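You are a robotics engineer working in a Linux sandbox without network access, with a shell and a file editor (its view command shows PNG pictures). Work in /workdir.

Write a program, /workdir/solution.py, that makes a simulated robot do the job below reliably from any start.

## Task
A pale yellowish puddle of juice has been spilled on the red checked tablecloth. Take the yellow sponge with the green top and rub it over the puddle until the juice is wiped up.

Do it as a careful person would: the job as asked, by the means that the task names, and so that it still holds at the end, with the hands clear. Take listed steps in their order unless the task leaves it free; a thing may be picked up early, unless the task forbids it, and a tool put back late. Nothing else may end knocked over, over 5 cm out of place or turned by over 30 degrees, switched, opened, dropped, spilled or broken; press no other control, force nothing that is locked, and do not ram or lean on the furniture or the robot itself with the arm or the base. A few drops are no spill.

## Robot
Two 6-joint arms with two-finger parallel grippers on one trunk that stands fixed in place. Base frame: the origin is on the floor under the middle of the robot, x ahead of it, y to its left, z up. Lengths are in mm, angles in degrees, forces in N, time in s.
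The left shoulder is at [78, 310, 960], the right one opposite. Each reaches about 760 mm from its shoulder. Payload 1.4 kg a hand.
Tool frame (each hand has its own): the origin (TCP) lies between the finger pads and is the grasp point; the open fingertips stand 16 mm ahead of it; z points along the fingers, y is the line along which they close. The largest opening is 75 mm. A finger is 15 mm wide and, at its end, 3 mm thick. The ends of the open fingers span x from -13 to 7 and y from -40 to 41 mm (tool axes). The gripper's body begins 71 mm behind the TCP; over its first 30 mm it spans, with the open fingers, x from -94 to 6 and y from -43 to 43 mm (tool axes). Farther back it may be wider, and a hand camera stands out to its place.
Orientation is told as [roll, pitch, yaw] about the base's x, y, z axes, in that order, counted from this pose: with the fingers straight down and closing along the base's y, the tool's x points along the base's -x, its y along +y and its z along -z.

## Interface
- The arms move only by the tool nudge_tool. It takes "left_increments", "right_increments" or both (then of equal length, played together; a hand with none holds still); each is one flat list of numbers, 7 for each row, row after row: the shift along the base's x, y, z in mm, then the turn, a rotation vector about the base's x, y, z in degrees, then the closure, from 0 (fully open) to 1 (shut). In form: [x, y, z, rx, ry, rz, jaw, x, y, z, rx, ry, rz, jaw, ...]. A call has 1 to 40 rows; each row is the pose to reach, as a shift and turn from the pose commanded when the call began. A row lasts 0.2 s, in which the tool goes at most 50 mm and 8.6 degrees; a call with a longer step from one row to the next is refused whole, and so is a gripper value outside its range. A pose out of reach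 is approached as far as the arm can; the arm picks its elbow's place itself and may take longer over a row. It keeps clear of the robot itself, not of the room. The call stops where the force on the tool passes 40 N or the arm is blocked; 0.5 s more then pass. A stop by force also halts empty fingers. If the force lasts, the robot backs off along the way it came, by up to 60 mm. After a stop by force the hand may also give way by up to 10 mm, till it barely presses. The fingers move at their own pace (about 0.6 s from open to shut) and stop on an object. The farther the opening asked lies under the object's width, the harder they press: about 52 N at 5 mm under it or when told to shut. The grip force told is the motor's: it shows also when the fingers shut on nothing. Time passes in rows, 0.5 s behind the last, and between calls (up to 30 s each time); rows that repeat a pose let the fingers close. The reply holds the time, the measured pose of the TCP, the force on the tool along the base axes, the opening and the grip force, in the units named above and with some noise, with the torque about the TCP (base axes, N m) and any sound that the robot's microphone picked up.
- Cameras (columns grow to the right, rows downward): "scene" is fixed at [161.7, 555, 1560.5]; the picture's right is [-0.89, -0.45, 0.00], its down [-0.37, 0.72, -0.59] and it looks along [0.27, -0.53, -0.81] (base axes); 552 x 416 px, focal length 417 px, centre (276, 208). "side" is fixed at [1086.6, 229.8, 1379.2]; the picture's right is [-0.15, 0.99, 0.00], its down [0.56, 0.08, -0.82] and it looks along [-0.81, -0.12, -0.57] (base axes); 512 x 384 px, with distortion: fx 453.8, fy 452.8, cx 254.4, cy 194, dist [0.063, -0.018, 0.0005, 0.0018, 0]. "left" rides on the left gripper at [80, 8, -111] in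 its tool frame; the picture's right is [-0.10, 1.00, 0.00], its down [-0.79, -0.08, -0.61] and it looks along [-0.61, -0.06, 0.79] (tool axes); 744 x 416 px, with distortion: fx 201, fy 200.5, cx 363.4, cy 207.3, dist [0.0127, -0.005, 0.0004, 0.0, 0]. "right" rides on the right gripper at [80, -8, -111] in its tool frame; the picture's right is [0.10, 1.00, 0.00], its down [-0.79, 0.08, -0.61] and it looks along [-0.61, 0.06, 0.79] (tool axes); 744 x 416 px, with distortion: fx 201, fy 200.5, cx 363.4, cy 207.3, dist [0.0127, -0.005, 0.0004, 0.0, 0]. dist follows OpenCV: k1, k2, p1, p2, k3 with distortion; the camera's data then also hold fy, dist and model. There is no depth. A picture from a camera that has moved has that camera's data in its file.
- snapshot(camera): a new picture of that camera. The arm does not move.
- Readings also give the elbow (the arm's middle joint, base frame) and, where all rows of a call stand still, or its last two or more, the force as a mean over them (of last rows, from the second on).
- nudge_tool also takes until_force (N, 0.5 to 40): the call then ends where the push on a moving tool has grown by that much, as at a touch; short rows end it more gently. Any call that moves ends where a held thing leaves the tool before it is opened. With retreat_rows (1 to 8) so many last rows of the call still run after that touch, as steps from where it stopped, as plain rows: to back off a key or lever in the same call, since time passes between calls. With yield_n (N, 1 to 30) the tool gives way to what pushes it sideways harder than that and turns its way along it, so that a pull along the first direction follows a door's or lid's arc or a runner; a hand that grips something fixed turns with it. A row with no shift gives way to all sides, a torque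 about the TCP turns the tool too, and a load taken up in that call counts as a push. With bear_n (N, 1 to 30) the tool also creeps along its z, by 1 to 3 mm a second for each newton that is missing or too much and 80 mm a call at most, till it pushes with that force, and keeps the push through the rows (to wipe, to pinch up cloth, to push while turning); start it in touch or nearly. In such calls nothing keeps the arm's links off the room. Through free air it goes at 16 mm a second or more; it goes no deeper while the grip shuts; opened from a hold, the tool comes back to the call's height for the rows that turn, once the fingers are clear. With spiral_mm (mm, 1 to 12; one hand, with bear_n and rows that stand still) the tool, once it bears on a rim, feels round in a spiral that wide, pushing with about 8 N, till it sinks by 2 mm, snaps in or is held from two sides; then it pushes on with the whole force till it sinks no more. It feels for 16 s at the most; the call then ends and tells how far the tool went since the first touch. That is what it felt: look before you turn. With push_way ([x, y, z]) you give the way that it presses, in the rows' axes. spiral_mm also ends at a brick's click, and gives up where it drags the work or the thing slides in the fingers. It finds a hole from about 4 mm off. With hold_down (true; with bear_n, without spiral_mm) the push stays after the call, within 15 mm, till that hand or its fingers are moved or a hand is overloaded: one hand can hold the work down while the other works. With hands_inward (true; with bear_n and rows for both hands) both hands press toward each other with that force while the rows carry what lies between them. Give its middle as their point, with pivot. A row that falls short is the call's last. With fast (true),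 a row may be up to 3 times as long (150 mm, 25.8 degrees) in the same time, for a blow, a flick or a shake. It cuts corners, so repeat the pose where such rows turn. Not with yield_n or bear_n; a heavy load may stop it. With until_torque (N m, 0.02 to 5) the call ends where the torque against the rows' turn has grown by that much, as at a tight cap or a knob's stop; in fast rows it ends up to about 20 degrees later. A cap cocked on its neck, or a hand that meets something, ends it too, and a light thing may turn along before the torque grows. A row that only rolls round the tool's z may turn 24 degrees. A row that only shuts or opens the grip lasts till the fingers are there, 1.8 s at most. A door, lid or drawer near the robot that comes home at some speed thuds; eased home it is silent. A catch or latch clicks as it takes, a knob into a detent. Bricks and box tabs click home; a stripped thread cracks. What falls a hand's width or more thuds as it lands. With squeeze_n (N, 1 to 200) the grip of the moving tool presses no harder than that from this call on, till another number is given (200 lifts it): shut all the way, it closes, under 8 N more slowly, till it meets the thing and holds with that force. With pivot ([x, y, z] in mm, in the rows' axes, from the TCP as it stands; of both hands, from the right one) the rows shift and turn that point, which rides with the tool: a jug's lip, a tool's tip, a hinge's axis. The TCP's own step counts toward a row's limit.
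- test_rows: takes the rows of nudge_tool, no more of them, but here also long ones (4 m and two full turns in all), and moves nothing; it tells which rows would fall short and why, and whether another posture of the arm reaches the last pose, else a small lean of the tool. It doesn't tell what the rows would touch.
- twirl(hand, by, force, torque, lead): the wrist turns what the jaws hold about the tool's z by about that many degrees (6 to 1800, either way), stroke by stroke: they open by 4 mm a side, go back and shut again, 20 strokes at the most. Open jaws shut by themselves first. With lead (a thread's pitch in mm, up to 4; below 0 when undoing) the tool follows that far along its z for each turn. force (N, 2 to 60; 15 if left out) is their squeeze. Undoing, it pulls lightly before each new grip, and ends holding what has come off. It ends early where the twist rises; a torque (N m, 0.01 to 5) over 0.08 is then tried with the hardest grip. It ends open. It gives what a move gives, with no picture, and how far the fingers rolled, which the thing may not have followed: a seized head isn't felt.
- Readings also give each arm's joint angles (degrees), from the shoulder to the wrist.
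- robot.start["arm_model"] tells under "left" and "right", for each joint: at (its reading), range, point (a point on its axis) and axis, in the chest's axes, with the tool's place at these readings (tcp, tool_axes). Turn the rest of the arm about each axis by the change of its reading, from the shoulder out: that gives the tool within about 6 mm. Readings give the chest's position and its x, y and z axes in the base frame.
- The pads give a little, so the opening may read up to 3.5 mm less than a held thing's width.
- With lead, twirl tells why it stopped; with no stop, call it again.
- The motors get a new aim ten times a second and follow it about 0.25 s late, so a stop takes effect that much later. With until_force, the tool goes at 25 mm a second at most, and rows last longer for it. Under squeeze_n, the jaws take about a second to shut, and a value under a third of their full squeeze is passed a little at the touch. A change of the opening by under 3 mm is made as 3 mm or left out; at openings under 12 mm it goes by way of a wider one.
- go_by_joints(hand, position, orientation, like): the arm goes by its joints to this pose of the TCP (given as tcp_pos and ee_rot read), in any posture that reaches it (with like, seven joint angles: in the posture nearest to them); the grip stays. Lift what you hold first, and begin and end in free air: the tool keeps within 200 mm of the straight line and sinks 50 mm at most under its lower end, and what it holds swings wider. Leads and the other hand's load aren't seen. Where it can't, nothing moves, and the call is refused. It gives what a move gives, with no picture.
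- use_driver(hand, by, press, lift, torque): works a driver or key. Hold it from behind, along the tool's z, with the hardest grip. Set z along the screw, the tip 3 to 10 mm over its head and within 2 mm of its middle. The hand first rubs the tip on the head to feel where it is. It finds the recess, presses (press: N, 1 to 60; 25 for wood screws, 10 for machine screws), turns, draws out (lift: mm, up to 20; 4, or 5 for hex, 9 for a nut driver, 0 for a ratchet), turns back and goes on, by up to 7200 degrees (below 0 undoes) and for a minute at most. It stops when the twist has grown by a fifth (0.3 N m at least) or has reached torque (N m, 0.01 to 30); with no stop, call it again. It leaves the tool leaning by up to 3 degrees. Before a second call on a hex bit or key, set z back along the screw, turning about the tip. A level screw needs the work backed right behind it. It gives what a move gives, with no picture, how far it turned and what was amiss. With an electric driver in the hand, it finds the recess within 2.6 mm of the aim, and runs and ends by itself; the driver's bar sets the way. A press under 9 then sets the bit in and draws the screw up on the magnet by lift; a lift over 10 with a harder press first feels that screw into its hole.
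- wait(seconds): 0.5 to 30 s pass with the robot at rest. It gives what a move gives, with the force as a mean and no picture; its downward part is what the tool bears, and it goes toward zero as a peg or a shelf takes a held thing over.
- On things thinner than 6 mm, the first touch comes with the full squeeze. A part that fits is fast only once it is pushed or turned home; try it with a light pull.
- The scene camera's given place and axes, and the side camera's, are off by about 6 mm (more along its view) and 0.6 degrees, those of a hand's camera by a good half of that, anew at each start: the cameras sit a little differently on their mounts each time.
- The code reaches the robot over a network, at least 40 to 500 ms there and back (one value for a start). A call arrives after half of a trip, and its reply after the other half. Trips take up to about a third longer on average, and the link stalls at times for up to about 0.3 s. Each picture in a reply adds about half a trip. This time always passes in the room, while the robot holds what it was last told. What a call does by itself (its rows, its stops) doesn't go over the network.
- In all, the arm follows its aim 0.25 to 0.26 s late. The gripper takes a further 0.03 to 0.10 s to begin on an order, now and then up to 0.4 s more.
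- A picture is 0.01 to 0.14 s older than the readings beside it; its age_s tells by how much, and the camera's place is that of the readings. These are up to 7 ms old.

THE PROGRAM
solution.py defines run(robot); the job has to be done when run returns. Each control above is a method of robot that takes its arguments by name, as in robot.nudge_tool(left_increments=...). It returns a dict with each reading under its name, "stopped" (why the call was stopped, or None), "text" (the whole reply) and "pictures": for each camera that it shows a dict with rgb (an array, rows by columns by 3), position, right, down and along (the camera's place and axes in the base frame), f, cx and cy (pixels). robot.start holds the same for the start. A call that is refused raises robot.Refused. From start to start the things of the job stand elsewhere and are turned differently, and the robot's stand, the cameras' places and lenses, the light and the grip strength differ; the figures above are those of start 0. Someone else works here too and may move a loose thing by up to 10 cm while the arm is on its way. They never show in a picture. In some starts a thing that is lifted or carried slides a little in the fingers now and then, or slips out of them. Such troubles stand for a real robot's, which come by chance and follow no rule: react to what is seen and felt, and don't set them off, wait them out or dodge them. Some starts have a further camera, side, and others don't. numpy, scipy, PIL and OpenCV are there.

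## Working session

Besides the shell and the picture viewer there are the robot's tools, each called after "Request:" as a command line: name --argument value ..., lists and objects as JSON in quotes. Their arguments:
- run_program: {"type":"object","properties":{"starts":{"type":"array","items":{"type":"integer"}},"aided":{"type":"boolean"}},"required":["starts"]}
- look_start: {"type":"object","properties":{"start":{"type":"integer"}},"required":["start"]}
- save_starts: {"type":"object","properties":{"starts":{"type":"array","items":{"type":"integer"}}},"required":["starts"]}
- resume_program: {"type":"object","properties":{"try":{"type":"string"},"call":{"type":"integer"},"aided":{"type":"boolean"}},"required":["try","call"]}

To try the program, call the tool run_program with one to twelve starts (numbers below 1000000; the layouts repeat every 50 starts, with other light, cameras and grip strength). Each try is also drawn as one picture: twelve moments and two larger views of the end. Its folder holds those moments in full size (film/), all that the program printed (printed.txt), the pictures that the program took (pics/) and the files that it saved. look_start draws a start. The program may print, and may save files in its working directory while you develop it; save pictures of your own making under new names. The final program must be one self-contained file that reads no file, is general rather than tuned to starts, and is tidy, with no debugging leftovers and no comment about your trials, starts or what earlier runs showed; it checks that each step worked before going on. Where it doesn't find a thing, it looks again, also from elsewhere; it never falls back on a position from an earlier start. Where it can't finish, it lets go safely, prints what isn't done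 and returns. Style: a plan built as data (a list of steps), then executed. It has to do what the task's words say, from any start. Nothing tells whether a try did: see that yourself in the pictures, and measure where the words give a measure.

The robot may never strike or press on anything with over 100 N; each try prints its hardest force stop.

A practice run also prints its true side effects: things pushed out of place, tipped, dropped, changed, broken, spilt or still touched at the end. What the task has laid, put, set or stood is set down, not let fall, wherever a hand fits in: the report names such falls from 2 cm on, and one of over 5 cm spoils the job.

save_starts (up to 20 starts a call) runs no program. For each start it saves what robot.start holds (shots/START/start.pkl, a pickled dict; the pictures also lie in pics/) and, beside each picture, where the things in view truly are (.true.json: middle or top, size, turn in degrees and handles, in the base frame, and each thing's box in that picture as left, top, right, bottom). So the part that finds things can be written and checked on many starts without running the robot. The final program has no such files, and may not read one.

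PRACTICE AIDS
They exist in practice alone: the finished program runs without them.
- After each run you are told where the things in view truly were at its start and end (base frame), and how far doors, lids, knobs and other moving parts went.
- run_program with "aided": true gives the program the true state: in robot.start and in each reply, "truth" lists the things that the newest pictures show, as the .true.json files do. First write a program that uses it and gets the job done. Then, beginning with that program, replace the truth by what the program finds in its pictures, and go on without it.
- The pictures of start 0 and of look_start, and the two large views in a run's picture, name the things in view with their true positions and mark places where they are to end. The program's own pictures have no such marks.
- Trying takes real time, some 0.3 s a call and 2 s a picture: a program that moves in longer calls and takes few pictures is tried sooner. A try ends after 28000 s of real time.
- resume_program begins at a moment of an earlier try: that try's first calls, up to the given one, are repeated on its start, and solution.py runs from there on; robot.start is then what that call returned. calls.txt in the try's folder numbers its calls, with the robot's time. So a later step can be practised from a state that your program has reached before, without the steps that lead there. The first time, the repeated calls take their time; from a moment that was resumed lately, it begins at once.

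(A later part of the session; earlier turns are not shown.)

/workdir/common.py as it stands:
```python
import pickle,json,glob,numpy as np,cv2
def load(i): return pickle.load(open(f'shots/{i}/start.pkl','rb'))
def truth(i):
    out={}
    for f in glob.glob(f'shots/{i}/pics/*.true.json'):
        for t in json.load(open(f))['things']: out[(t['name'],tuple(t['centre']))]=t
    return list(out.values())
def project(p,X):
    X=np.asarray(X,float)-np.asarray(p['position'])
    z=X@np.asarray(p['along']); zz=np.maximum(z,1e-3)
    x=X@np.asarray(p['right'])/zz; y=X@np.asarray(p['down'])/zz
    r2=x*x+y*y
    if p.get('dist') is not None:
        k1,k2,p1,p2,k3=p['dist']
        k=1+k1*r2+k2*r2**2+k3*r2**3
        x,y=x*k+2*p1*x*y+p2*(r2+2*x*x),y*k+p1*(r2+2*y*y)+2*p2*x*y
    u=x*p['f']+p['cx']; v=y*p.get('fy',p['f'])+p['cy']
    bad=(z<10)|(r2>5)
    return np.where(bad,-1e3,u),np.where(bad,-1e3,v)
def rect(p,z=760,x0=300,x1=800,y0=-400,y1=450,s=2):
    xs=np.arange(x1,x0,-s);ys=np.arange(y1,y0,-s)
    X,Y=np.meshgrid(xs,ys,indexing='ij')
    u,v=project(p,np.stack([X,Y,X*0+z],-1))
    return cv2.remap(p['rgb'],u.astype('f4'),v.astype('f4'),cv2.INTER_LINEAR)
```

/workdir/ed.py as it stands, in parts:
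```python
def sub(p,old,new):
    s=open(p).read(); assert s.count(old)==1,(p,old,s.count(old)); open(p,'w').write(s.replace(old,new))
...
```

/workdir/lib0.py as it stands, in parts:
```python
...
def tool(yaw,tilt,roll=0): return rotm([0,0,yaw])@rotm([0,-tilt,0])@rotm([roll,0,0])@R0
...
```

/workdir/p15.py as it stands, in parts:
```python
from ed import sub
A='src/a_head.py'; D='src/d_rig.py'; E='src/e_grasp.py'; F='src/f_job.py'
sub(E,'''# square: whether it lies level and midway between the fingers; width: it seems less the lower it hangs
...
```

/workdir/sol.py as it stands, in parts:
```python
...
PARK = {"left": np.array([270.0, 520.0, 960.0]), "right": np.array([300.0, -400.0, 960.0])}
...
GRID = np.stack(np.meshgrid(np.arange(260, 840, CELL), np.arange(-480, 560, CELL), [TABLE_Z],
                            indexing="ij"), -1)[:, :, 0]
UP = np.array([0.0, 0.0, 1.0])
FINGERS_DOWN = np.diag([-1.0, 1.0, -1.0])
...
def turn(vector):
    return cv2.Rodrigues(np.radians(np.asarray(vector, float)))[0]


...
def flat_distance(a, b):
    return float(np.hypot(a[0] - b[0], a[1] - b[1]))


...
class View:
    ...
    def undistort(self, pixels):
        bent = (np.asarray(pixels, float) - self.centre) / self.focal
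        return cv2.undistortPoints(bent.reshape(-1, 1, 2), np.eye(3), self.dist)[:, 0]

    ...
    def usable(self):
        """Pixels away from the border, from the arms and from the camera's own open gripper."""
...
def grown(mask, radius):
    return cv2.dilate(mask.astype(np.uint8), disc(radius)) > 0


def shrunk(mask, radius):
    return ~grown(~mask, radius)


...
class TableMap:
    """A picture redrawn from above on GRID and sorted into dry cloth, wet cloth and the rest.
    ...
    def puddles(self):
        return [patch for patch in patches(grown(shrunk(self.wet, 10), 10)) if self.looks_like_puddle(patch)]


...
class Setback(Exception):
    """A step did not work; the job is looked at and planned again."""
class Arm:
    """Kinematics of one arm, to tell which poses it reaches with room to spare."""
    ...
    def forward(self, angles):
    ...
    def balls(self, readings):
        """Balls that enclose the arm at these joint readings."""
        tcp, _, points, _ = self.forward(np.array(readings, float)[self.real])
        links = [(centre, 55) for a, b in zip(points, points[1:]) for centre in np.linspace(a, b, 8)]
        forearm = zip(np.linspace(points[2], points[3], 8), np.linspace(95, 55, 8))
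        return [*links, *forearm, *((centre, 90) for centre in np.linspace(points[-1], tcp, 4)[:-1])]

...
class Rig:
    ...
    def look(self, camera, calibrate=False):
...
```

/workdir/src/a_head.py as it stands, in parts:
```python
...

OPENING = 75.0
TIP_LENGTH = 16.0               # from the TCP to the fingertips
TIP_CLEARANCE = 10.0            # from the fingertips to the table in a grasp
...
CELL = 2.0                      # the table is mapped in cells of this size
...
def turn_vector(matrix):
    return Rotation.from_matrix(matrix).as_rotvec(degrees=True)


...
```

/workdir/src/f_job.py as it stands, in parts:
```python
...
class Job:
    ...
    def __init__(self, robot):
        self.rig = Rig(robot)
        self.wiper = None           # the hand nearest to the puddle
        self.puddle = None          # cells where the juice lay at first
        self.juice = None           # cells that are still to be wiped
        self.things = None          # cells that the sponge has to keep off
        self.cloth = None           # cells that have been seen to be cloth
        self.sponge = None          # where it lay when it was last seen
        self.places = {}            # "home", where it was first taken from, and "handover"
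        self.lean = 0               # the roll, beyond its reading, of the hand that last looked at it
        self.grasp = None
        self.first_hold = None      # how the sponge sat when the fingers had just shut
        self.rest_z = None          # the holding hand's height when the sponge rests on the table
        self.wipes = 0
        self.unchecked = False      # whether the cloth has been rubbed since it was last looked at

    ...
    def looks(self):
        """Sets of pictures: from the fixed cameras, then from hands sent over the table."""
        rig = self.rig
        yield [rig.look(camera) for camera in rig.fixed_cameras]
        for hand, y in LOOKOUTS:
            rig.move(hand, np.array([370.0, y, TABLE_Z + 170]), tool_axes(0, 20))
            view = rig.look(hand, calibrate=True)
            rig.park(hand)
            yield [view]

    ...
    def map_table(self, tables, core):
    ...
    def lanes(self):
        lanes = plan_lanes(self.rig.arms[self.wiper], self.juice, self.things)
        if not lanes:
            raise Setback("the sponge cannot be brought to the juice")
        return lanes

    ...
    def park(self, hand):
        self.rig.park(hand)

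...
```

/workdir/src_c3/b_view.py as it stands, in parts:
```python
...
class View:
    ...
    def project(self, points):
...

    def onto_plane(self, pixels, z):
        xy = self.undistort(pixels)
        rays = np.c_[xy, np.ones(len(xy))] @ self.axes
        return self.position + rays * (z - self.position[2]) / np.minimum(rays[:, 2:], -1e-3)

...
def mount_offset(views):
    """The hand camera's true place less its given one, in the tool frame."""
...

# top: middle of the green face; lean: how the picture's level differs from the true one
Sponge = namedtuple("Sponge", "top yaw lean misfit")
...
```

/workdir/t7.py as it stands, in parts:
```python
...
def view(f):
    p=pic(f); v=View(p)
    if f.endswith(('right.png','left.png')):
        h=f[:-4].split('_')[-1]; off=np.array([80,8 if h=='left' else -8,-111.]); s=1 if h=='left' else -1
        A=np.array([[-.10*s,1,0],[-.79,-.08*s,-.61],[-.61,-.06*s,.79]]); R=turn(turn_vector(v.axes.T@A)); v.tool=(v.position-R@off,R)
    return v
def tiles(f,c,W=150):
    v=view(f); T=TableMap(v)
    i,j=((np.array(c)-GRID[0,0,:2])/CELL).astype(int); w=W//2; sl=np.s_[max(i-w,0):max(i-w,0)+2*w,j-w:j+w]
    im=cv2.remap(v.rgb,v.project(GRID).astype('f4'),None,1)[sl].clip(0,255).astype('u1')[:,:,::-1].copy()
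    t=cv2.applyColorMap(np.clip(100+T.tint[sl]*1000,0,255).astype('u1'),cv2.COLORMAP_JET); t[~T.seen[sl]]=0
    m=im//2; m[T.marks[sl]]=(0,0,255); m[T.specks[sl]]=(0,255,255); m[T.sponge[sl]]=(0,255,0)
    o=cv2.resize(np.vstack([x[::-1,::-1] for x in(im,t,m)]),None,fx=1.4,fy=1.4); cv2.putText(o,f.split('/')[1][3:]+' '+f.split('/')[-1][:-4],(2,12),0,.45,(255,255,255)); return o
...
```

View /workdir/m.png

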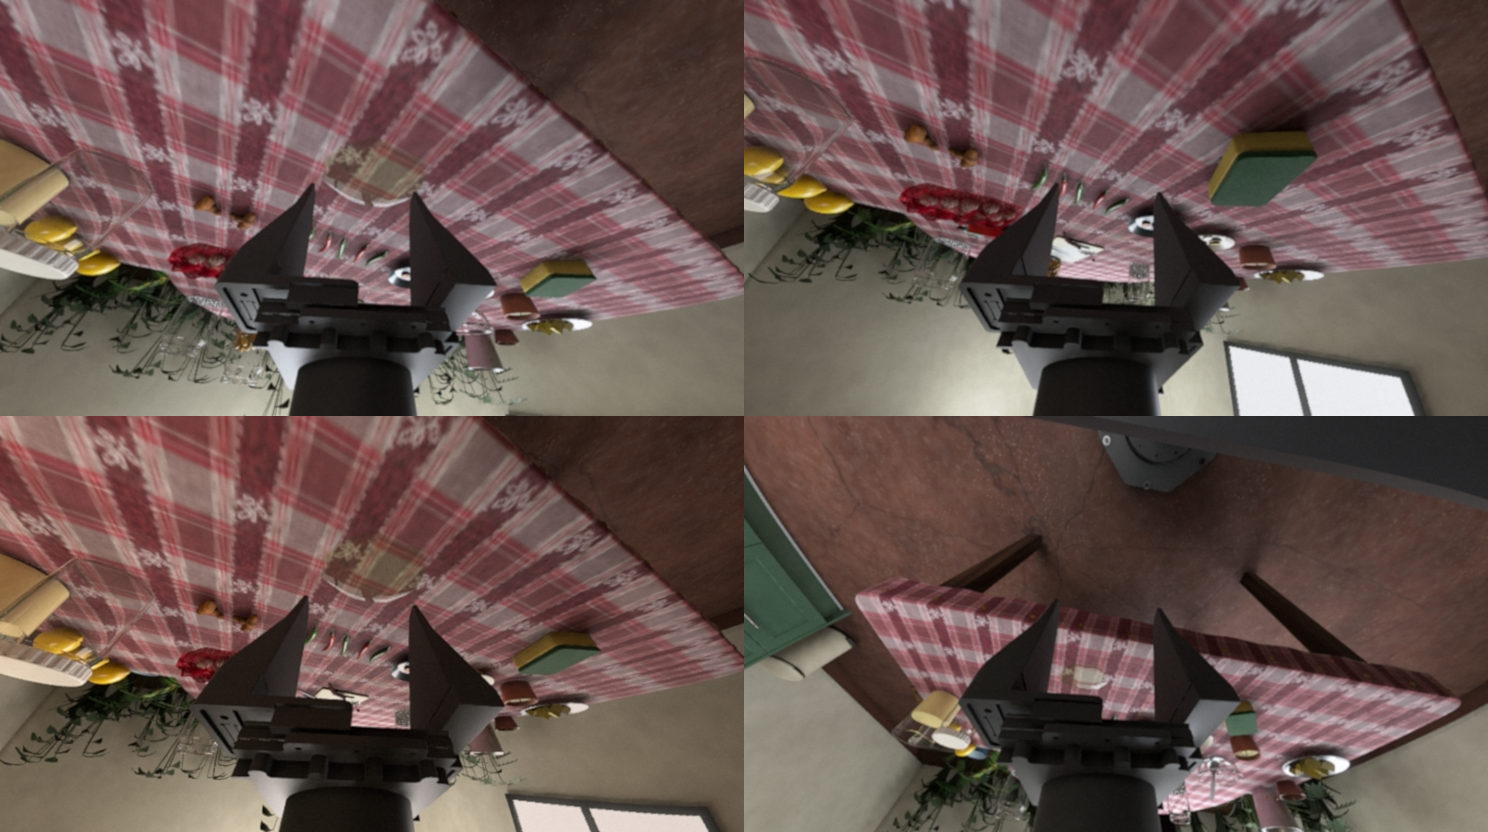

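```bash
cd /workdir && sed -n 150,200p src/b_view.py; cat r3.py | head -30; cat dbg.py | head -60; nproc; ls runs | wc -l
```

```text
    by_yellow = ndimage.uniform_filter(yellow.astype(np.float32), 11) > 0.15
    usable = view.usable()
    found = []
    for contour in cv2.findContours(green, cv2.RETR_EXTERNAL, cv2.CHAIN_APPROX_NONE)[0]:
        if len(contour) < 60 or by_yellow[contour[:, 0, 1], contour[:, 0, 0]].mean() < 0.08:
            continue
        pixels = (contour[:, 0] + 0.5) / zoom - 0.5
        plan = view.onto_plane(pixels, TABLE_Z + SPONGE_H)[:, :2].astype(np.float32)
        middle, _, angle = cv2.minAreaRect(plan)
        share = cv2.contourArea(plan) / (SPONGE_L * SPONGE_W)
        if not (0.45 < share < 3.5 and 200 < middle[0] < 850 and abs(middle[1]) < 650):
            continue
        clear = usable[tuple(pixels.round().astype(int).clip(0, size // zoom - 1).T[::-1])]
        if clear.mean() < 0.55:
            continue
        outline = pixels[clear][::max(1, int(clear.sum()) // 120)]
        sponge = fit_sponge(view, outline, np.array([*middle, TABLE_Z + SPONGE_H]), angle)
        if sponge.misfit < 4 and np.linalg.norm(sponge.lean) < 14:
            found.append(sponge)
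    return found

from common import *
import sys,os
def pic(f):
    p=json.load(open(f[:-4]+'.json')); p['rgb']=cv2.imread(f)[:,:,::-1].copy(); return p
if __name__=='__main__':
    d=sys.argv[1]; cx,cy=float(sys.argv[2]),float(sys.argv[3]); a=[];b=[]
    for n in sys.argv[4:]:
        f=glob.glob(f'{d}/pics/{n}*.png')[0]
        im=rect(pic(f),x0=cx-120,x1=cx+120,y0=cy-120,y1=cy+120,s=.75)
        g=im.astype('f4')+3; y=np.log(g[...,1]/g[...,2]); m=np.median(y[im.sum(2)>0])
        a.append(im[:,:,::-1]); b.append(cv2.applyColorMap(np.clip(100+(y-m)*500,0,255).astype('u1'),cv2.COLORMAP_JET))
    cv2.imwrite('m.png',np.vstack([np.hstack(a),np.hstack(b)]))


# ---- development only
import time as _t, pickle as _pk
def _fmt(a):
    if isinstance(a,np.ndarray): return str(a.round(1).tolist()) if a.size<7 else '..'
    if isinstance(a,Place): return f'P({a.x:.0f},{a.y:.0f},{a.z:.1f},{a.yaw:.0f})'
    if isinstance(a,list): return '['+','.join(_fmt(x) for x in a[-1:])+']'
    if isinstance(a,float): return f'{a:.1f}'
    return str(a)
def _trace(cls,name,state=False):
    f=getattr(cls,name)
    def g(self,*a,**k):
        t=_t.process_time()
        try: r=f(self,*a,**k); return r
        except Exception: r='EXC'; raise
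        finally:
            rig=getattr(self,'rig',self); s=''
            if state and a and a[0] in PARK:
                R=rig.readings; h=a[0]; s=f"@{R[h+'_tcp_pos']} {R[h+'_ee_rot']} F{R[h+'_wrist_force']} g{R[h+'_grip_width']}/{R[h+'_grip_force']}"
            if name=='check_hold': s+=f' {self.grasp}'
            if name=='plan' and r!='EXC': r=' '.join(x.action+'('+','.join(_fmt(y) for y in x.arguments)+')' for x in r)
            if name=='find_sponge': r=self.sponge
            if name in('find_puddle','find_juice') and self.juice is not None:
                r=(int(self.juice.sum()*4),GRID[self.juice].mean(0).round().tolist() if self.juice.any() else None)
                _pk.dump({k:np.packbits(getattr(self,k)) for k in('puddle','juice','things','cloth')},open(f'{name}{self.wipes}.pkl','wb'))
            print(f"[{rig.readings.get('clock')}]",name,*[_fmt(x) for x in a],'->',_fmt(r) if r is not None else '',s,f'({_t.process_time()-t:.1f}s)' if _t.process_time()-t>1.5 else '',file=_log,flush=True)
    setattr(cls,name,g)
_log=open('trace.txt','w')
for _n in 'push_nearer find_puddle find_sponge measure_sponge check_hold plan pick_up wipe lay_down find_juice let_go handover_place'.split(): _trace(Job,_n,_n=='check_hold')
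for _n in 'move approach lower_to open_up draw_back set_opening touch_down'.split(): _trace(Rig,_n,True)
_send=Rig.send
def _p(self,hand,legs,step):
    r=_send(self,hand,legs,step); R=self.readings
    if len(legs)>1: print('   stroke',R[hand+'_tcp_pos'],R[hand+'_ee_rot'],R[hand+'_wrist_force'],R[hand+'_grip_width'],R[hand+'_grip_force'],file=_log,flush=True)
    extra=[l for l in R['text'].split('\n') if not l.startswith(('left_','right_','chest','clock','left joints','right joints'))]
    if extra: print('   TEXT',extra,R[hand+'_grip_width'],R[hand+'_grip_force'],file=_log,flush=True)
    return r
Rig.send=_p
_ls=end_face
def end_face(view,grasp):
    import sys
    plane=np.stack(np.meshgrid([-SPONGE_L/2],np.arange(-60,61),np.arange(-55,25)),-1)[:,0]
    rgb=cv2.remap(cv2.GaussianBlur(view.rgb,(0,0),1.0),held_pixels(view,grasp,plane).astype(np.float32),None,1)
    f=patches(ndimage.binary_opening(sponge_colours(rgb)[1],iterations=3)); m=(99,99)
    if f: p=plane[max(f,key=np.sum)][:,1:]; m=wrap(bearing(np.linalg.eigh(np.cov(p.T))[1][:,-1]),180),p[:,0].mean()
    r=_ls(view,grasp); print('   ROLL',sys._getframe(2).f_code.co_name,round(m[0],1),round(m[1],1),r[0],round(r[1],1),tuple(grasp),file=_log,flush=True); return r
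2
249
```

```bash
cd /workdir && cat > lev.py <<'EOF'
from t7 import *
def level_error(view):
    """The turn that brings a hand camera's given axes to its true level, judged by the cloth's stripes."""
    rgb = cv2.GaussianBlur(view.rgb, (0, 0), 1.0)
    redness = np.log(rgb[..., 0] + 4) - np.log(rgb[..., 1] + 4)
    yellowness = np.log(rgb[..., 1] + 4) - np.log(rgb[..., 2] + 4)
    dx, dy = (cv2.Sobel(redness, cv2.CV_32F, *order) for order in ((1, 0), (0, 1)))
    xx, xy, yy = (cv2.GaussianBlur(p, (0, 0), 2.5) for p in (dx * dx, dx * dy, dy * dy))
    strength = np.hypot(xx - yy, 2 * xy)
    good = view.usable() & (strength > 0.8 * (xx + yy))
    good = ndimage.binary_erosion(view.usable(), iterations=5) & good
    good[1::2] = good[:, 1::2] = False
    rows, columns = np.nonzero(good)
    angle = np.arctan2(2 * xy, xx - yy)[good] / 2
    pixels, along = np.c_[columns, rows], np.c_[-np.sin(angle), np.cos(angle)]
    a, b = (np.c_[view.undistort(pixels + way * along), np.ones(len(pixels))] @ view.axes for way in (-1, 1))
    down = -a[:, 2] > 0.3 * np.linalg.norm(a, axis=1)
    normals = np.cross(a, b)[down]
    normals /= np.linalg.norm(normals, axis=1, keepdims=True)
    weight = np.sqrt(strength[good][down]); weight=np.minimum(weight/np.median(weight),1.5)
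    def gaps(x):
        return weight*np.abs(normals @ turn([*x[:2], 0]).T @ turn(x[2] * UP)[:, :2]).min(1)
    fits=[least_squares(gaps, [0, 0, yaw], loss="cauchy", f_scale=0.03, x_scale=1) for yaw in (0, 30, 60)]
    fit=min(fits,key=lambda f:f.cost)
    return fit.x, len(normals), np.mean(np.abs(fit.fun)<0.03)
def one(d):
    fs=sorted(glob.glob(d+'/pics/*.png')); num=lambda f:int(f.split('/')[-1].split('_')[0]); fs.sort(key=num)
    fx=[f for f in fs if f.endswith(('scene.png','side.png')) and 0<num(f)<=4]
    h=[f for f in fs if f.endswith('right.png') and 0<num(f)<=7]
    if not fx or not h: return None
    P=[p for f in fx for p in TableMap(view(f)).puddles()]
    if not P: return None
    p=max(P,key=np.sum); c=GRID[p].mean(0)
    v=view(h[0]); out=[]
    x,n,inl=level_error(v)
    for k in (0,1):
        if k: v.axes=v.axes@turn([*x[:2],0]).T; v.tool=(v.position+turn([*x[:2],0])@(v.tool[0]-v.position),turn([*x[:2],0])@v.tool[1])
        Q=TableMap(v).puddles()
        if Q:
            q=min(Q,key=lambda q:flat_distance(GRID[q].mean(0),c)); out+=[*(GRID[q].mean(0)-c)[:2],(q.sum()/p.sum())**.5]
        else: out+=[np.nan]*3
    return d,x,n,inl,out
if __name__=='__main__':
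    import multiprocessing as mp
    ds=[d for a in sys.argv[1:] for d in sorted(glob.glob(f'runs/{a}*'))]
    R=[r for r in mp.Pool(2).map(one,ds) if r]
    np.set_printoptions(suppress=True,precision=2,linewidth=200)
    for d,x,n,inl,o in R: print(d[5:].ljust(14),x.round(1),n,round(inl,2),np.round(o,2))
    O=np.array([r[4] for r in R]); print(np.nanmean(O,0),np.nanstd(O,0),np.isnan(O).sum(0))
EOF
time python3 lev.py 051 052 041 042
```

```text
051_start804   [ 2.4  0.1 93.1] 12688 0.4 [ 24.11 -11.91   1.    25.79  -2.26   1.02]
051_start807   [ 3.2  1.4 -1.1] 17719 0.4 [21.2  14.42  1.08 16.18 25.91  1.08]
051_start815   [ 2.9 -1.5 -1. ] 14950 0.43 [-9.62  0.79  0.95 -0.08 13.97  1.  ]
051_start824   [ 2.1 -5.2 87.5] 12523 0.38 [-13.24   6.77   0.91  14.07  20.66   1.03]
051_start826   [-1.6  2.8 -0.6] 15285 0.43 [10.15  4.02  1.5  -4.01 -5.05  1.41]
051_start832   [-0.9 -6.8 -3.8] 13644 0.4 [-9.76  3.96  0.91 23.29  6.03  1.02]
051_start833   [ 4.6 -2.9 89.3] 14887 0.41 [  0.56 -14.69   0.94  18.38   5.66   1.04]
051_start838   [ 5.6 -0.4 91.1] 18238 0.4 [ 8.96 16.3   0.9  16.61 39.32  0.96]
052_start40    [ 1.9 -2.6 85.9] 14659 0.37 [-5.02 -0.7   0.94  9.29  8.41  1.  ]
052_start41    [ 2.6 -1.8  2. ] 18714 0.39 [ 5.01 -0.9   0.97 16.13 10.28  1.03]
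052_start43    [ 4.7 -6.4 -1.2] 15952 0.34 [-14.71  -3.73   0.88  21.68  19.24   1.03]
052_start44    [-4.3  6.1 -2.9] 14451 0.41 [73.02 50.84  1.25 27.7  22.64  1.01]
052_start45    [0.6 0.8 0.2] 16072 0.4 [ 0.1   8.84  1.06 -3.3  10.43  1.05]
052_start46    [0.1 1.4 0.2] 15178 0.4 [22.33 28.86  1.01 14.96 27.69  0.98]
052_start47    [ 4.2  0.4 -0.1] 16389 0.41 [19.53 -4.09  1.3  20.1  12.16  1.34]
052_start48    [ 2.3 -6.1 -3. ] 15959 0.34 [-9.77 14.42  0.96 23.45 29.31  1.11]
052_start49    [ 0.5 -1.5 92.7] 15252 0.37 [ 2.7  16.86  0.98 11.17 20.48  1.01]
041_start507   [ 2.8  1.5 -0.8] 15461 0.38 [13.07  9.98  1.01  6.92 19.74  1.  ]
041_start532   [-0.5 -8.  -4.1] 14086 0.38 [-2.67 -7.4   1.19 38.19 -2.27  1.39]
042_start602   [ 1.8 -0.1  1.6] 14773 0.37 [ 0.97  3.27  0.98  2.94 10.6   1.  ]
042_start604   [1.8 0.3 3.8] 15774 0.42 [-6.81 10.9   1.03 -6.69 18.28  1.05]
042_start605   [ 3.  -5.5 -1.3] 16563 0.39 [-1.85 -6.61  0.88 28.97  8.99  1.  ]
042_start607   [ 3.2  1.8 -1. ] 17556 0.41 [ 9.41 15.42  0.97  2.97 26.51  0.97]
042_start609   [ 2.8 -2.5  3.3] 17985 0.37 [-8.62 -8.81  0.96  5.62  3.35  1.02]
042_start625   [ 0.4 -2.3 -1.1] 15623 0.43 [ 2.72  1.18  1.06 14.74  4.57  1.11]
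042_start626   [-1.4  2.7 -0.5] 14176 0.43 [19.66 13.54  1.14  4.79  4.85  1.07]
042_start627   [ 3.4 -0.5 -0. ] 17769 0.35 [29.21 20.5   1.73 34.72 34.6   1.81]
042_start633   [ 4.4 -2.4 -0.4] 14791 0.41 [ 3.29 -4.75  0.93 19.42 15.89  1.03]
042_start635   [ 1.5  2.9 91.8] 11977 0.44 [13.91 15.85  1.05  1.63 19.34  1.03]
[ 6.82  6.66  1.05 13.99 14.8   1.09] [17.27 13.35  0.19 11.42 10.9   0.18] [0 0 0 0 0 0]
real	0m29.913s
user	0m40.669s
sys	0m1.531s
```

```bash
cd /workdir && ls runs/052_start41/pics/*.png | sed 's/.*\///' | tr '\n' ' '; cat > t31.py <<'EOF'
from t7 import *
d=sys.argv[1]; c=(float(sys.argv[2]),float(sys.argv[3])); names=sys.argv[4:]
cv2.imwrite('m.png',np.hstack([tiles(f'{d}/pics/{n}.png',c) for n in names]))
EOF
```

```text
000_left.png 000_right.png 000_scene.png 000_side.png 003_scene.png 004_side.png 006_right.png 009_scene.png 010_side.png 013_left.png 015_left.png 018_left.png 021_left.png 024_left.png 027_left.png 030_left.png 034_left.png 042_left.png 046_left.png 050_right.png 052_right.png 055_right.png 058_right.png 061_right.png 064_right.png 067_right.png 071_right.png 078_right.png 081_right.png 084_right.png 086_right.png 089_right.png 091_right.png 094_right.png 096_right.png 100_right.png 102_right.png 105_right.png 112_right.png 116_right.png 118_right.png 120_scene.png 121_side.png 123_left.png 126_left.png 128_left.png 130_left.png 134_left.png 136_left.png 139_left.png 141_left.png 145_left.png 153_left.png 157_left.png 
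```

```bash
cd /workdir && python3 t31.py runs/052_start41 570 -150 003_scene 006_right 009_scene 050_right 118_right 120_scene 121_side && cp m.png m1.png && python3 -c "
import cv2,numpy as np
a=[cv2.imread(f'runs/052_start41/pics/{n}.png')[60:260,230:500] for n in ('006_right','118_right')]
a=[cv2.resize((x*1.5).clip(0,255).astype('u1'),None,fx=2.6,fy=2.6,interpolation=cv2.INTER_CUBIC) for x in a]
cv2.imwrite('m.png',np.hstack(a))"
```

```text
(no output)
```

View /workdir/m1.png

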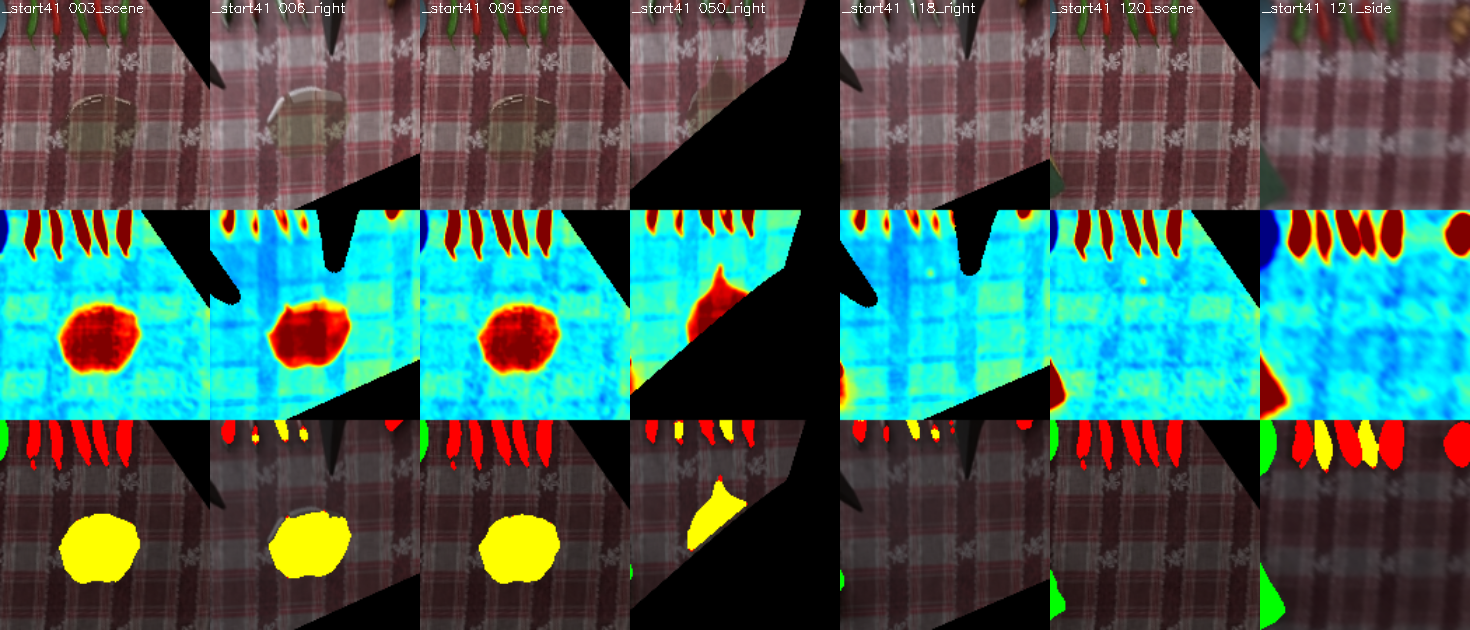

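View /workdir/m.png

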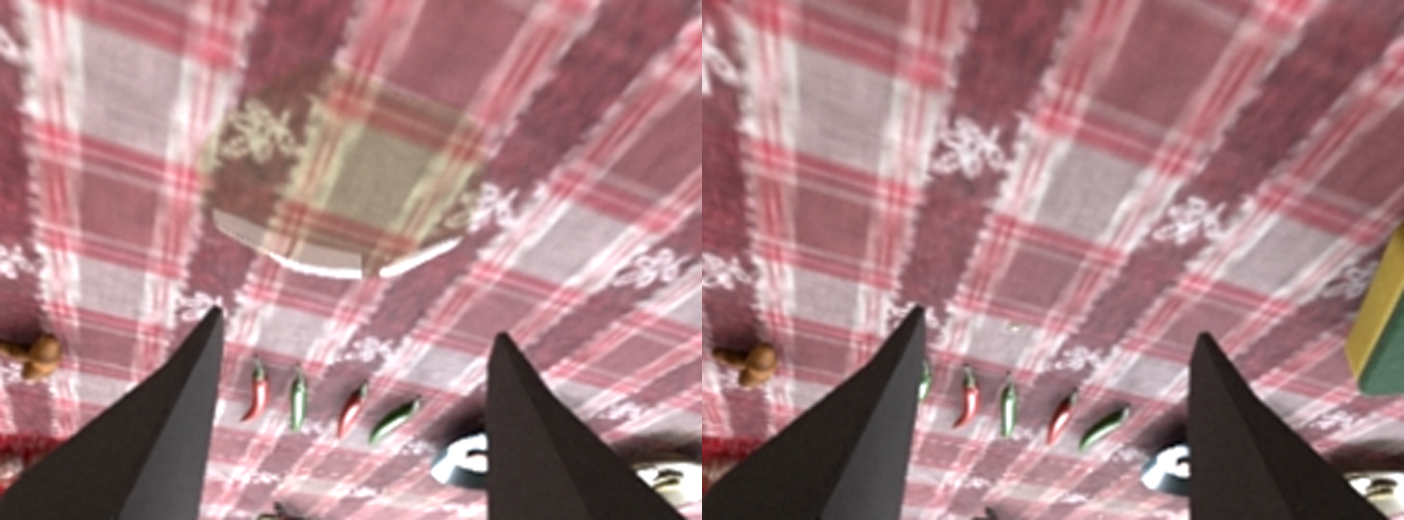

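```bash
cd /workdir && cp -r src src_v4 && cat ed.py && cat > p1.py <<'EOF'
from ed import sub
sub('src/b_view.py','''    def onto_plane(self, pixels, z):
        xy = self.undistort(pixels)
        rays = np.c_[xy, np.ones(len(xy))] @ self.axes
        return''','''    def rays(self, pixels):
        return np.c_[self.undistort(pixels), np.ones(len(pixels))] @ self.axes

    def onto_plane(self, pixels, z):
        rays = self.rays(pixels)
        return''')
sub('src/b_view.py','''# top: middle of the green face;''','''def edge_planes(view):
    """Normals of the planes that join the camera to the straight colour edges below it."""
    red, green, _ = cv2.split(np.log(cv2.GaussianBlur(view.rgb, (0, 0), 1.0) + 4))
    dy, dx = np.gradient(red - green)
    xx, xy, yy = (cv2.GaussianBlur(moment, (0, 0), 2.5) for moment in (dx * dx, dx * dy, dy * dy))
    straight = np.hypot(xx - yy, 2 * xy) > 0.8 * (xx + yy)
    rows, columns = np.argwhere(straight & ndimage.binary_erosion(view.usable(), iterations=5))[::7].T
    angles = np.arctan2(2 * xy, xx - yy)[rows, columns] / 2
    along = np.c_[-np.sin(angles), np.cos(angles)]
    a, b = (view.rays(np.c_[columns, rows] + way * along) for way in (-1, 1))
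    normals = np.cross(a, b)[-a[:, 2] > 0.3 * np.linalg.norm(a, axis=1)]
    return normals / np.linalg.norm(normals, axis=1, keepdims=True)


def level(view):
    """Turn a hand's view about its TCP till the cloth's two sets of stripes lie level."""
    normals = edge_planes(view)

    def gaps(x):
        stripes = turn([*x[:2], 0]).T @ turn(x[2] * UP)[:, :2]
        return np.abs(normals @ stripes).min(1)

    fits = [least_squares(gaps, [0, 0, yaw], loss="cauchy", f_scale=0.03) for yaw in (0, 30, 60)]
    lean = min(fits, key=lambda fit: fit.cost).x[:2]
    if np.linalg.norm(lean) < MOST_LEAN:
        rotation, (tcp, tool) = turn([*lean, 0]), view.tool
        view.position, view.axes = tcp + rotation @ (view.position - tcp), view.axes @ rotation.T
        view.tool = tcp, rotation @ tool
    return view


# top: middle of the green face;''')
sub('src/b_view.py','np.linalg.norm(sponge.lean) < 14','np.linalg.norm(sponge.lean) < MOST_LEAN')
sub('src/a_head.py','''OPENING = 75.0
''','''MOST_LEAN = 14.0                # a hand's true attitude is within this angle of its reading
OPENING = 75.0
''')
sub('src/f_job.py','''            view = rig.look(hand, calibrate=True)
            rig.park(hand)
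            yield [view]''','''            view = level(rig.look(hand, calibrate=True))
            rig.park(hand)
            yield [view]''')
sub('src/f_job.py','''                view = rig.look(hand, calibrate=True)
                rig.park(hand)
                return''','''                view = level(rig.look(hand, calibrate=True))
                rig.park(hand)
                return''')
sub('src/f_job.py','''        if not lanes:
            raise Setback("the sponge cannot''','''        if not lanes:
            self.wipes, self.unchecked = self.wipes + 1, True
            raise Setback("the sponge cannot''')
sub('src/f_job.py','''        self.wipes = 0
        self.unchecked = False      # whether the cloth has been rubbed since it was last looked at''','''        self.wipes = 0              # tries at wiping so far
        self.unchecked = False      # whether the cloth has yet to be looked at after such a try''')
EOF
python3 p1.py && ./build.sh final && cat > lev2.py <<'EOF'
# replay of the first map with and without levelling
from t7 import *
import multiprocessing as mp, copy, time
def hview(f,d):
    v=view(f); off=mount_offset([view(d+'/pics/000_right.png'),v]); v.position=v.position+v.tool[1]@off; return v
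class J(Job):
    def __init__(s): pass
def one(d):
    fs=sorted(glob.glob(d+'/pics/*.png')); num=lambda f:int(f.split('/')[-1].split('_')[0]); fs.sort(key=num)
    h=[f for f in fs if f.endswith('right.png') and 0<num(f)<=7]
    if not h: return None
    fx=[f for f in fs if f.endswith(('scene.png','side.png')) and 0<num(f)<num(h[0])]
    if not fx: return None
    F=[TableMap(view(f)) for f in fx]
    P=[p for T in F for p in T.puddles()]
    if not P: return None
    p=max(P,key=np.sum); c=GRID[p].mean(0); whole=p.sum()*4>7000
    v=hview(h[0],d); a0=v.axes.copy(); out=[]; ims=[]
    for k in (0,1):
        if k: t=time.process_time(); level(v); t=time.process_time()-t
        H=TableMap(v); Q=[q for q in H.puddles() if (q&grown(p,30)).any()]
        if Q and whole: q=max(Q,key=np.sum); out+=[*(GRID[q].mean(0)-c)[:2],(q.sum()/p.sum())**.5]
        else: out+=[np.nan]*3
        j=J(); j.map_table(F+[H],np.any(P+Q,0))
        near=(np.linalg.norm(GRID-c,axis=-1)<190)&(GRID[...,0]>c[0]+85)
        real=np.any([T.marks for T in F],0)&near&~grown(np.any([T.sponge for T in F],0),20)&~grown(np.any(P,0),40)
        out+=[(real&~grown(j.things,8)).sum()*4,(real&j.puddle).sum()*4]
        best=max(range(len(F)),key=lambda i:(F[i].seen&near).sum()); vv=view(fx[best])
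        im=cv2.remap(vv.rgb,vv.project(GRID).astype('f4'),None,1).clip(0,255).astype('u1')[:,:,::-1].copy()
        for m,col in ((j.things,(255,0,255)),(j.puddle,(255,255,0))): im[m&~shrunk(m,2)]=col
        i,jj=((c[:2]-GRID[0,0,:2])/CELL).astype(int); ims.append(im[i-50:i+100,jj-70:jj+70][::-1,::-1])
    return d,turn_vector(v.axes.T@a0),t,out,np.hstack(ims)
if __name__=='__main__':
    ds=[d for a in sys.argv[1:] for d in sorted(glob.glob(f'runs/{a}*'))]
    seen={d.split('start')[1]:d for d in ds}
    R=[r for r in mp.Pool(2).map(one,list(seen.values())) if r]
    import pickle; pickle.dump(R,open('lev2.pkl','wb'))
    np.set_printoptions(suppress=True,precision=2,linewidth=200)
    O=np.array([r[3] for r in R]); print(len(R),'cols: dx dy scale missed-things things-in-puddle | levelled')
    for f in (np.nanmean,np.nanstd,np.nanmin,np.nanmax): print(f.__name__,f(O,0))
    print(np.isnan(O).sum(0),'time',np.mean([r[2] for r in R]),'lean max',np.max([np.linalg.norm(r[1]) for r in R]),'none',sum(np.linalg.norm(r[1])<1e-6 for r in R))
    for d,x,t,o,_ in R:
        if o[8]>150 or o[9]>0 or abs(o[7]-1)>.1 or np.hypot(o[5],o[6])>38: print(d[5:].ljust(14),x.round(1),np.round(o,2))
EOF
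time python3 lev2.py 0
```

```text
def sub(p,old,new):
    s=open(p).read(); assert s.count(old)==1,(p,old,s.count(old)); open(p,'w').write(s.replace(old,new))
def between(p,a,b,new):
    s=open(p).read(); i=s.index(a); j=s.index(b,i) if b else len(s); open(p,'w').write(s[:i]+new+s[j:])
119 cols: dx dy scale missed-things things-in-puddle | levelled
nanmean [ -1.15   4.2    0.97 119.23   5.08   1.46   5.19   0.98  86.69   0.  ]
nanstd [ 12.23  10.9    0.06 331.32  55.14   8.51   9.32   0.04 312.01   0.  ]
nanmin [-25.17 -26.37   0.88   0.     0.   -17.69 -21.9    0.9    0.     0.  ]
nanmax [  67.2    48.96    1.27 2828.    604.     39.87   28.6     1.12 2780.      0.  ]
[7 7 7 0 0 7 7 7 0 0] time 0.20425902910924335 lean max 8.914215936350493 none 0
038_start7     [1.2 1.9 0. ] [   4.48    8.07    1.02 1448.      0.      0.15   10.54    1.01  364.      0.  ]
021_start12    [-1.1 -0.6 -0. ] [ nan  nan  nan 336.   0.  nan  nan  nan 368.   0.]
037_start14    [ 0.1  0.8 -0. ] [  3.72   0.16   1.02 984.     0.     1.82   0.28   1.01 924.     0.  ]
029_start13    [-0.9  0.3 -0. ] [  4.74  11.02   1.01 340.     0.     3.58   9.17   1.01 264.     0.  ]
020_start345603 [1.1 2.4 0. ] [ 18.6   16.75   0.96 356.     0.    12.71  18.51   0.95 184.     0.  ]
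029_start172   [-1.1 -0.   0. ] [ 16.12  19.     1.03 616.     0.    15.76  16.25   1.02 528.     0.  ]
047_start626   [-3.3  2.9 -0. ] [ 17.95  13.     1.18 108.     0.     9.73   4.45   1.12   0.     0.  ]
048_start701   [ 0.5 -2.9 -0. ] [  -7.31   -4.23    1.    188.      0.     -0.7    -2.97    1.03 1436.      0.  ]
048_start716   [ 1.5 -4.8  0. ] [-14.31  -1.7    0.95   0.     0.    -3.16   1.94   0.99 452.     0.  ]
049_start714   [ 1.7 -0.5  0. ] [ 17.23  15.62   0.96  88.     0.    18.94  19.9    0.97 248.     0.  ]
050_start766   [ 1.3 -5.2  0. ] [ nan  nan  nan   0.   0.  nan  nan  nan 804.   0.]
051_start804   [ 0.6  0.2 -0. ] [ 23.27  -8.89   1.01 352.     0.    22.62  -7.52   1.01 284.     0.  ]
052_start41    [ 0.7 -0.8 -0. ] [  6.49  -3.65   0.97 228.     0.     8.52  -1.89   0.98 280.     0.  ]
052_start44    [-5.9  6.7 -0. ] [  67.2    48.96    1.27 2828.    604.     39.87   28.6     1.09 2780.      0.  ]
real	2m0.583s
user	3m2.653s
sys	0m6.307s
```

```bash
cd /workdir && cat > lev3.py <<'EOF'
import pickle,cv2,numpy as np,sys
R=pickle.load(open('lev2.pkl','rb')); R.sort(key=lambda r:-r[3][8]); T=[]
for d,x,t,o,im in R[:9]:
    im=cv2.resize(im,None,fx=1.7,fy=1.7); cv2.putText(im,d[5:],(2,245),0,.55,(255,255,255),2); T.append(np.pad(im,((0,3),(0,6),(0,0))))
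cv2.imwrite('m.png',np.vstack([np.hstack(T[k:k+3]) for k in range(0,9,3)]))
EOF
python3 lev3.py
```

```text
(no output)
```

View /workdir/m.png

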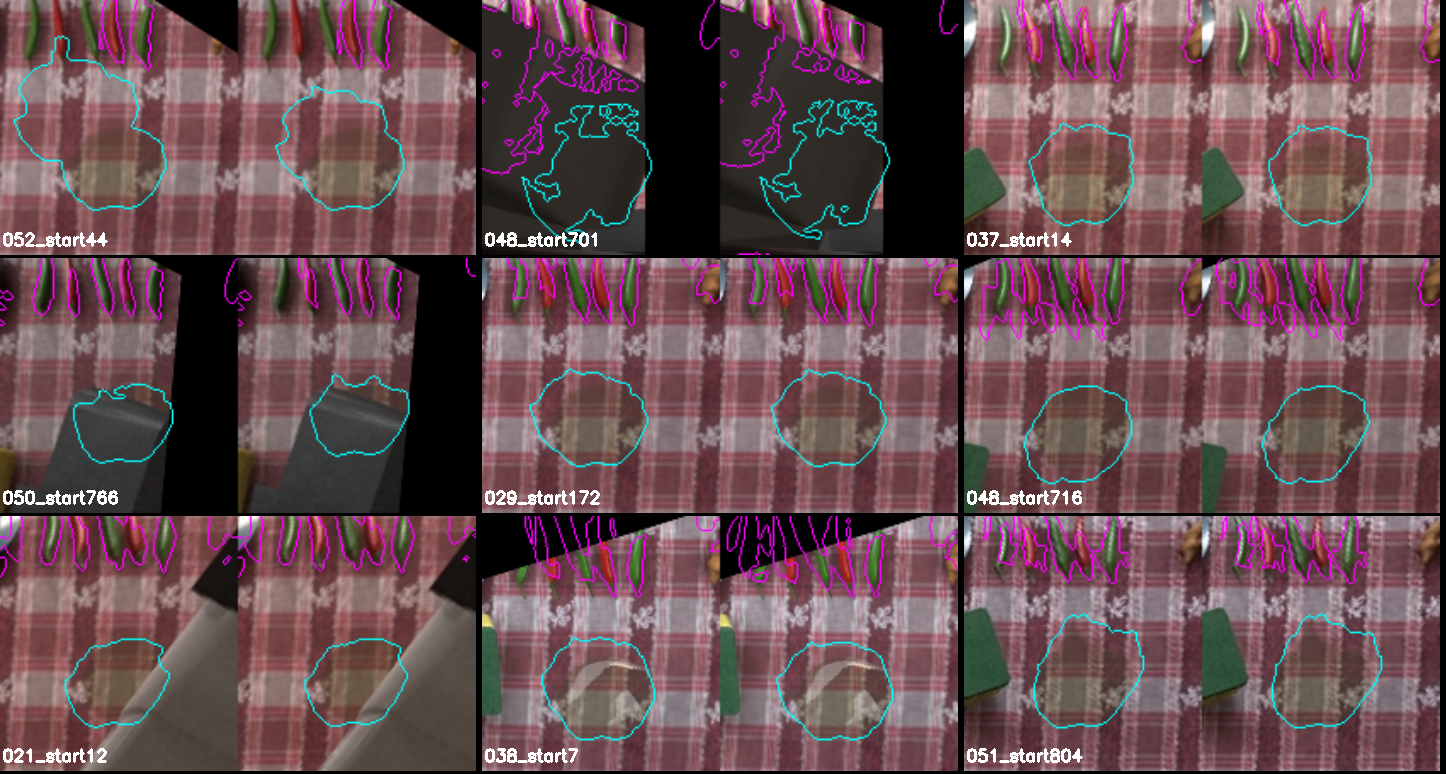

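```bash
cd /workdir && ls shots | head -3; cat > lev4.py <<'EOF'
# cache the tables of the first look, with the parked arms masked
from t7 import *
import multiprocessing as mp, pickle
from lev2 import hview
st=pickle.load(open(sorted(glob.glob('shots/*/start.pkl'))[0],'rb'))
def ik(arm,position,tool):
    angles=arm.angles.copy()
    for _ in range(60):
        here,ax,points,axes=arm.forward(angles); e=np.r_[position-here,3.5*turn_vector(tool@ax.T)]
        Jm=np.vstack([np.radians(np.cross(axes,here-points).T),3.5*axes.T]); s=Jm.T@np.linalg.solve(Jm@Jm.T+.02*np.eye(6),e); angles=angles+s*min(1,15/np.abs(s).max())
    r=np.zeros(7); r[arm.real]=angles; return r
BALLS=[b for h in PARK for a in [Arm(st,h)] for b in a.balls(ik(a,PARK[h],FINGERS_DOWN))]
def fview(f):
    v=view(f); v.balls=BALLS; return v
def slim(T):
    for k in('shade','redness','tint'): setattr(T,k,getattr(T,k).astype('f2'))
    return T
def one(d):
    fs=sorted(glob.glob(d+'/pics/*.png')); num=lambda f:int(f.split('/')[-1].split('_')[0]); fs.sort(key=num)
    h=[f for f in fs if f.endswith('right.png') and 0<num(f)<=7]
    if not h: return None
    fx=[f for f in fs if f.endswith(('scene.png','side.png')) and 0<num(f)<num(h[0])]
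    if not fx: return None
    F=[TableMap(fview(f)) for f in fx]; P=[p for T in F for p in T.puddles()]
    if not P: return None
    p=max(P,key=np.sum); H=TableMap(level(hview(h[0],d))); Q=[q for q in H.puddles() if (q&grown(p,30)).any()]
    c=GRID[p].mean(0); near=(np.linalg.norm(GRID-c,axis=-1)<190)
    vv=view(fx[max(range(len(F)),key=lambda i:(F[i].seen&near).sum())])
    im=cv2.remap(vv.rgb,vv.project(GRID).astype('f4'),None,1).clip(0,255).astype('u1')[:,:,::-1].copy()
    return d,[slim(T) for T in F],slim(H),P,Q,im
if __name__=='__main__':
    seen={d.split('start')[1]:d for d in sorted(glob.glob('runs/0*'))}
    R=[r for r in mp.Pool(2).map(one,list(seen.values())) if r]; pickle.dump(R,open('lev4.pkl','wb')); print(len(R),sum(not r[4] for r in R))
EOF
time python3 lev4.py
cat > lev5.py <<'EOF'
from t7 import *
import pickle
R=pickle.load(open('lev4.pkl','rb'))
class J(Job):
    def __init__(s): pass
def variant(j,tables,r):
    sponge=np.any([t.sponge for t in tables],0); busy=grown(j.puddle|sponge,16)
    marks=np.any([t.marks for t in tables],0)&~busy
    clean=np.any([shrunk(t.cloth,6) if r==6 else shrunk(grown(t.cloth,4)|busy,r+4) for t in tables],0)
    return marks&grown(shrunk(marks&~clean,4),40)
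out=[];ims=[]
for d,F,H,P,Q,im in R:
    j=J(); j.map_table(F+[H],np.any(P+Q,0)); p=max(P,key=np.sum); c=GRID[p].mean(0)
    dist=np.linalg.norm(GRID-c,axis=-1); far=GRID[...,0]>c[0]+85
    real=np.any([T.marks for T in F],0)&(dist<190)&far&~grown(np.any([T.sponge for T in F],0),20)&~grown(np.any(P,0),40)
    row=[];t=[]
    for r in (6,20,30,40):
        th=variant(j,F+[H],r); row+=[(real&~grown(th,8)).sum()*4,(th&grown(j.puddle,85)&~far).sum()*4]
        o=im.copy()
        for m,col in ((th,(255,0,255)),(j.puddle,(255,255,0))): o[m&~shrunk(m,2)]=col
        i,jj=((c[:2]-GRID[0,0,:2])/CELL).astype(int); t.append(np.pad(o,((80,80),(80,80),(0,0)))[i+10:i+180,jj:jj+160][::-1,::-1])
    out.append(row); ims.append(np.hstack([t[0],t[2]]))
O=np.array(out); print('missed,false for r=6,20,30,40'); print((O>100).sum(0),O.max(0))
T=[]
for k in np.argsort(-np.maximum(O[:,4],O[:,5]))[:12]:
    print(R[k][0],O[k]); o=cv2.resize(ims[k],None,fx=1.4,fy=1.4); cv2.putText(o,R[k][0][5:],(2,230),0,.55,(255,255,255),2); T.append(np.pad(o,((0,3),(0,6),(0,0))))
cv2.imwrite('m.png',np.vstack([np.hstack(T[k:k+3]) for k in range(0,12,3)]))
EOF
python3 lev5.py
```

```text
0
1
10
119 0
missed,false for r=6,20,30,40
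[15 43  1 43  1 43  1 43] [2780 1884 1600 1884 1072 1884  148 1884]
runs/050_start753 [   0 1884    0 1884    0 1884    0 1884]
runs/038_start24 [  52 1720    0 1720    0 1720    0 1720]
runs/029_start1 [   0 1556    0 1556    0 1556    0 1556]
runs/020_start567807 [   0 1224    0 1224    0 1224    0 1224]
runs/030_start32 [  72 1188    0 1188    0 1188    0 1188]
runs/037_start14 [ 276 1132    0 1132    0 1132    0 1132]
runs/051_start804 [ 280 1092    0 1092    0 1092    0 1092]
runs/052_start44 [2780  692 1600  692 1072  692  148  692]
runs/051_start832 [  0 888   0 888   0 888   0 888]
runs/030_start38 [  0 848   0 848   0 848   0 848]
runs/042_start604 [132 804   0 804   0 804   0 804]
runs/048_start716 [452 768   0 768   0 768   0 768]
real	1m35.961s
user	2m30.395s
sys	0m8.645s
```

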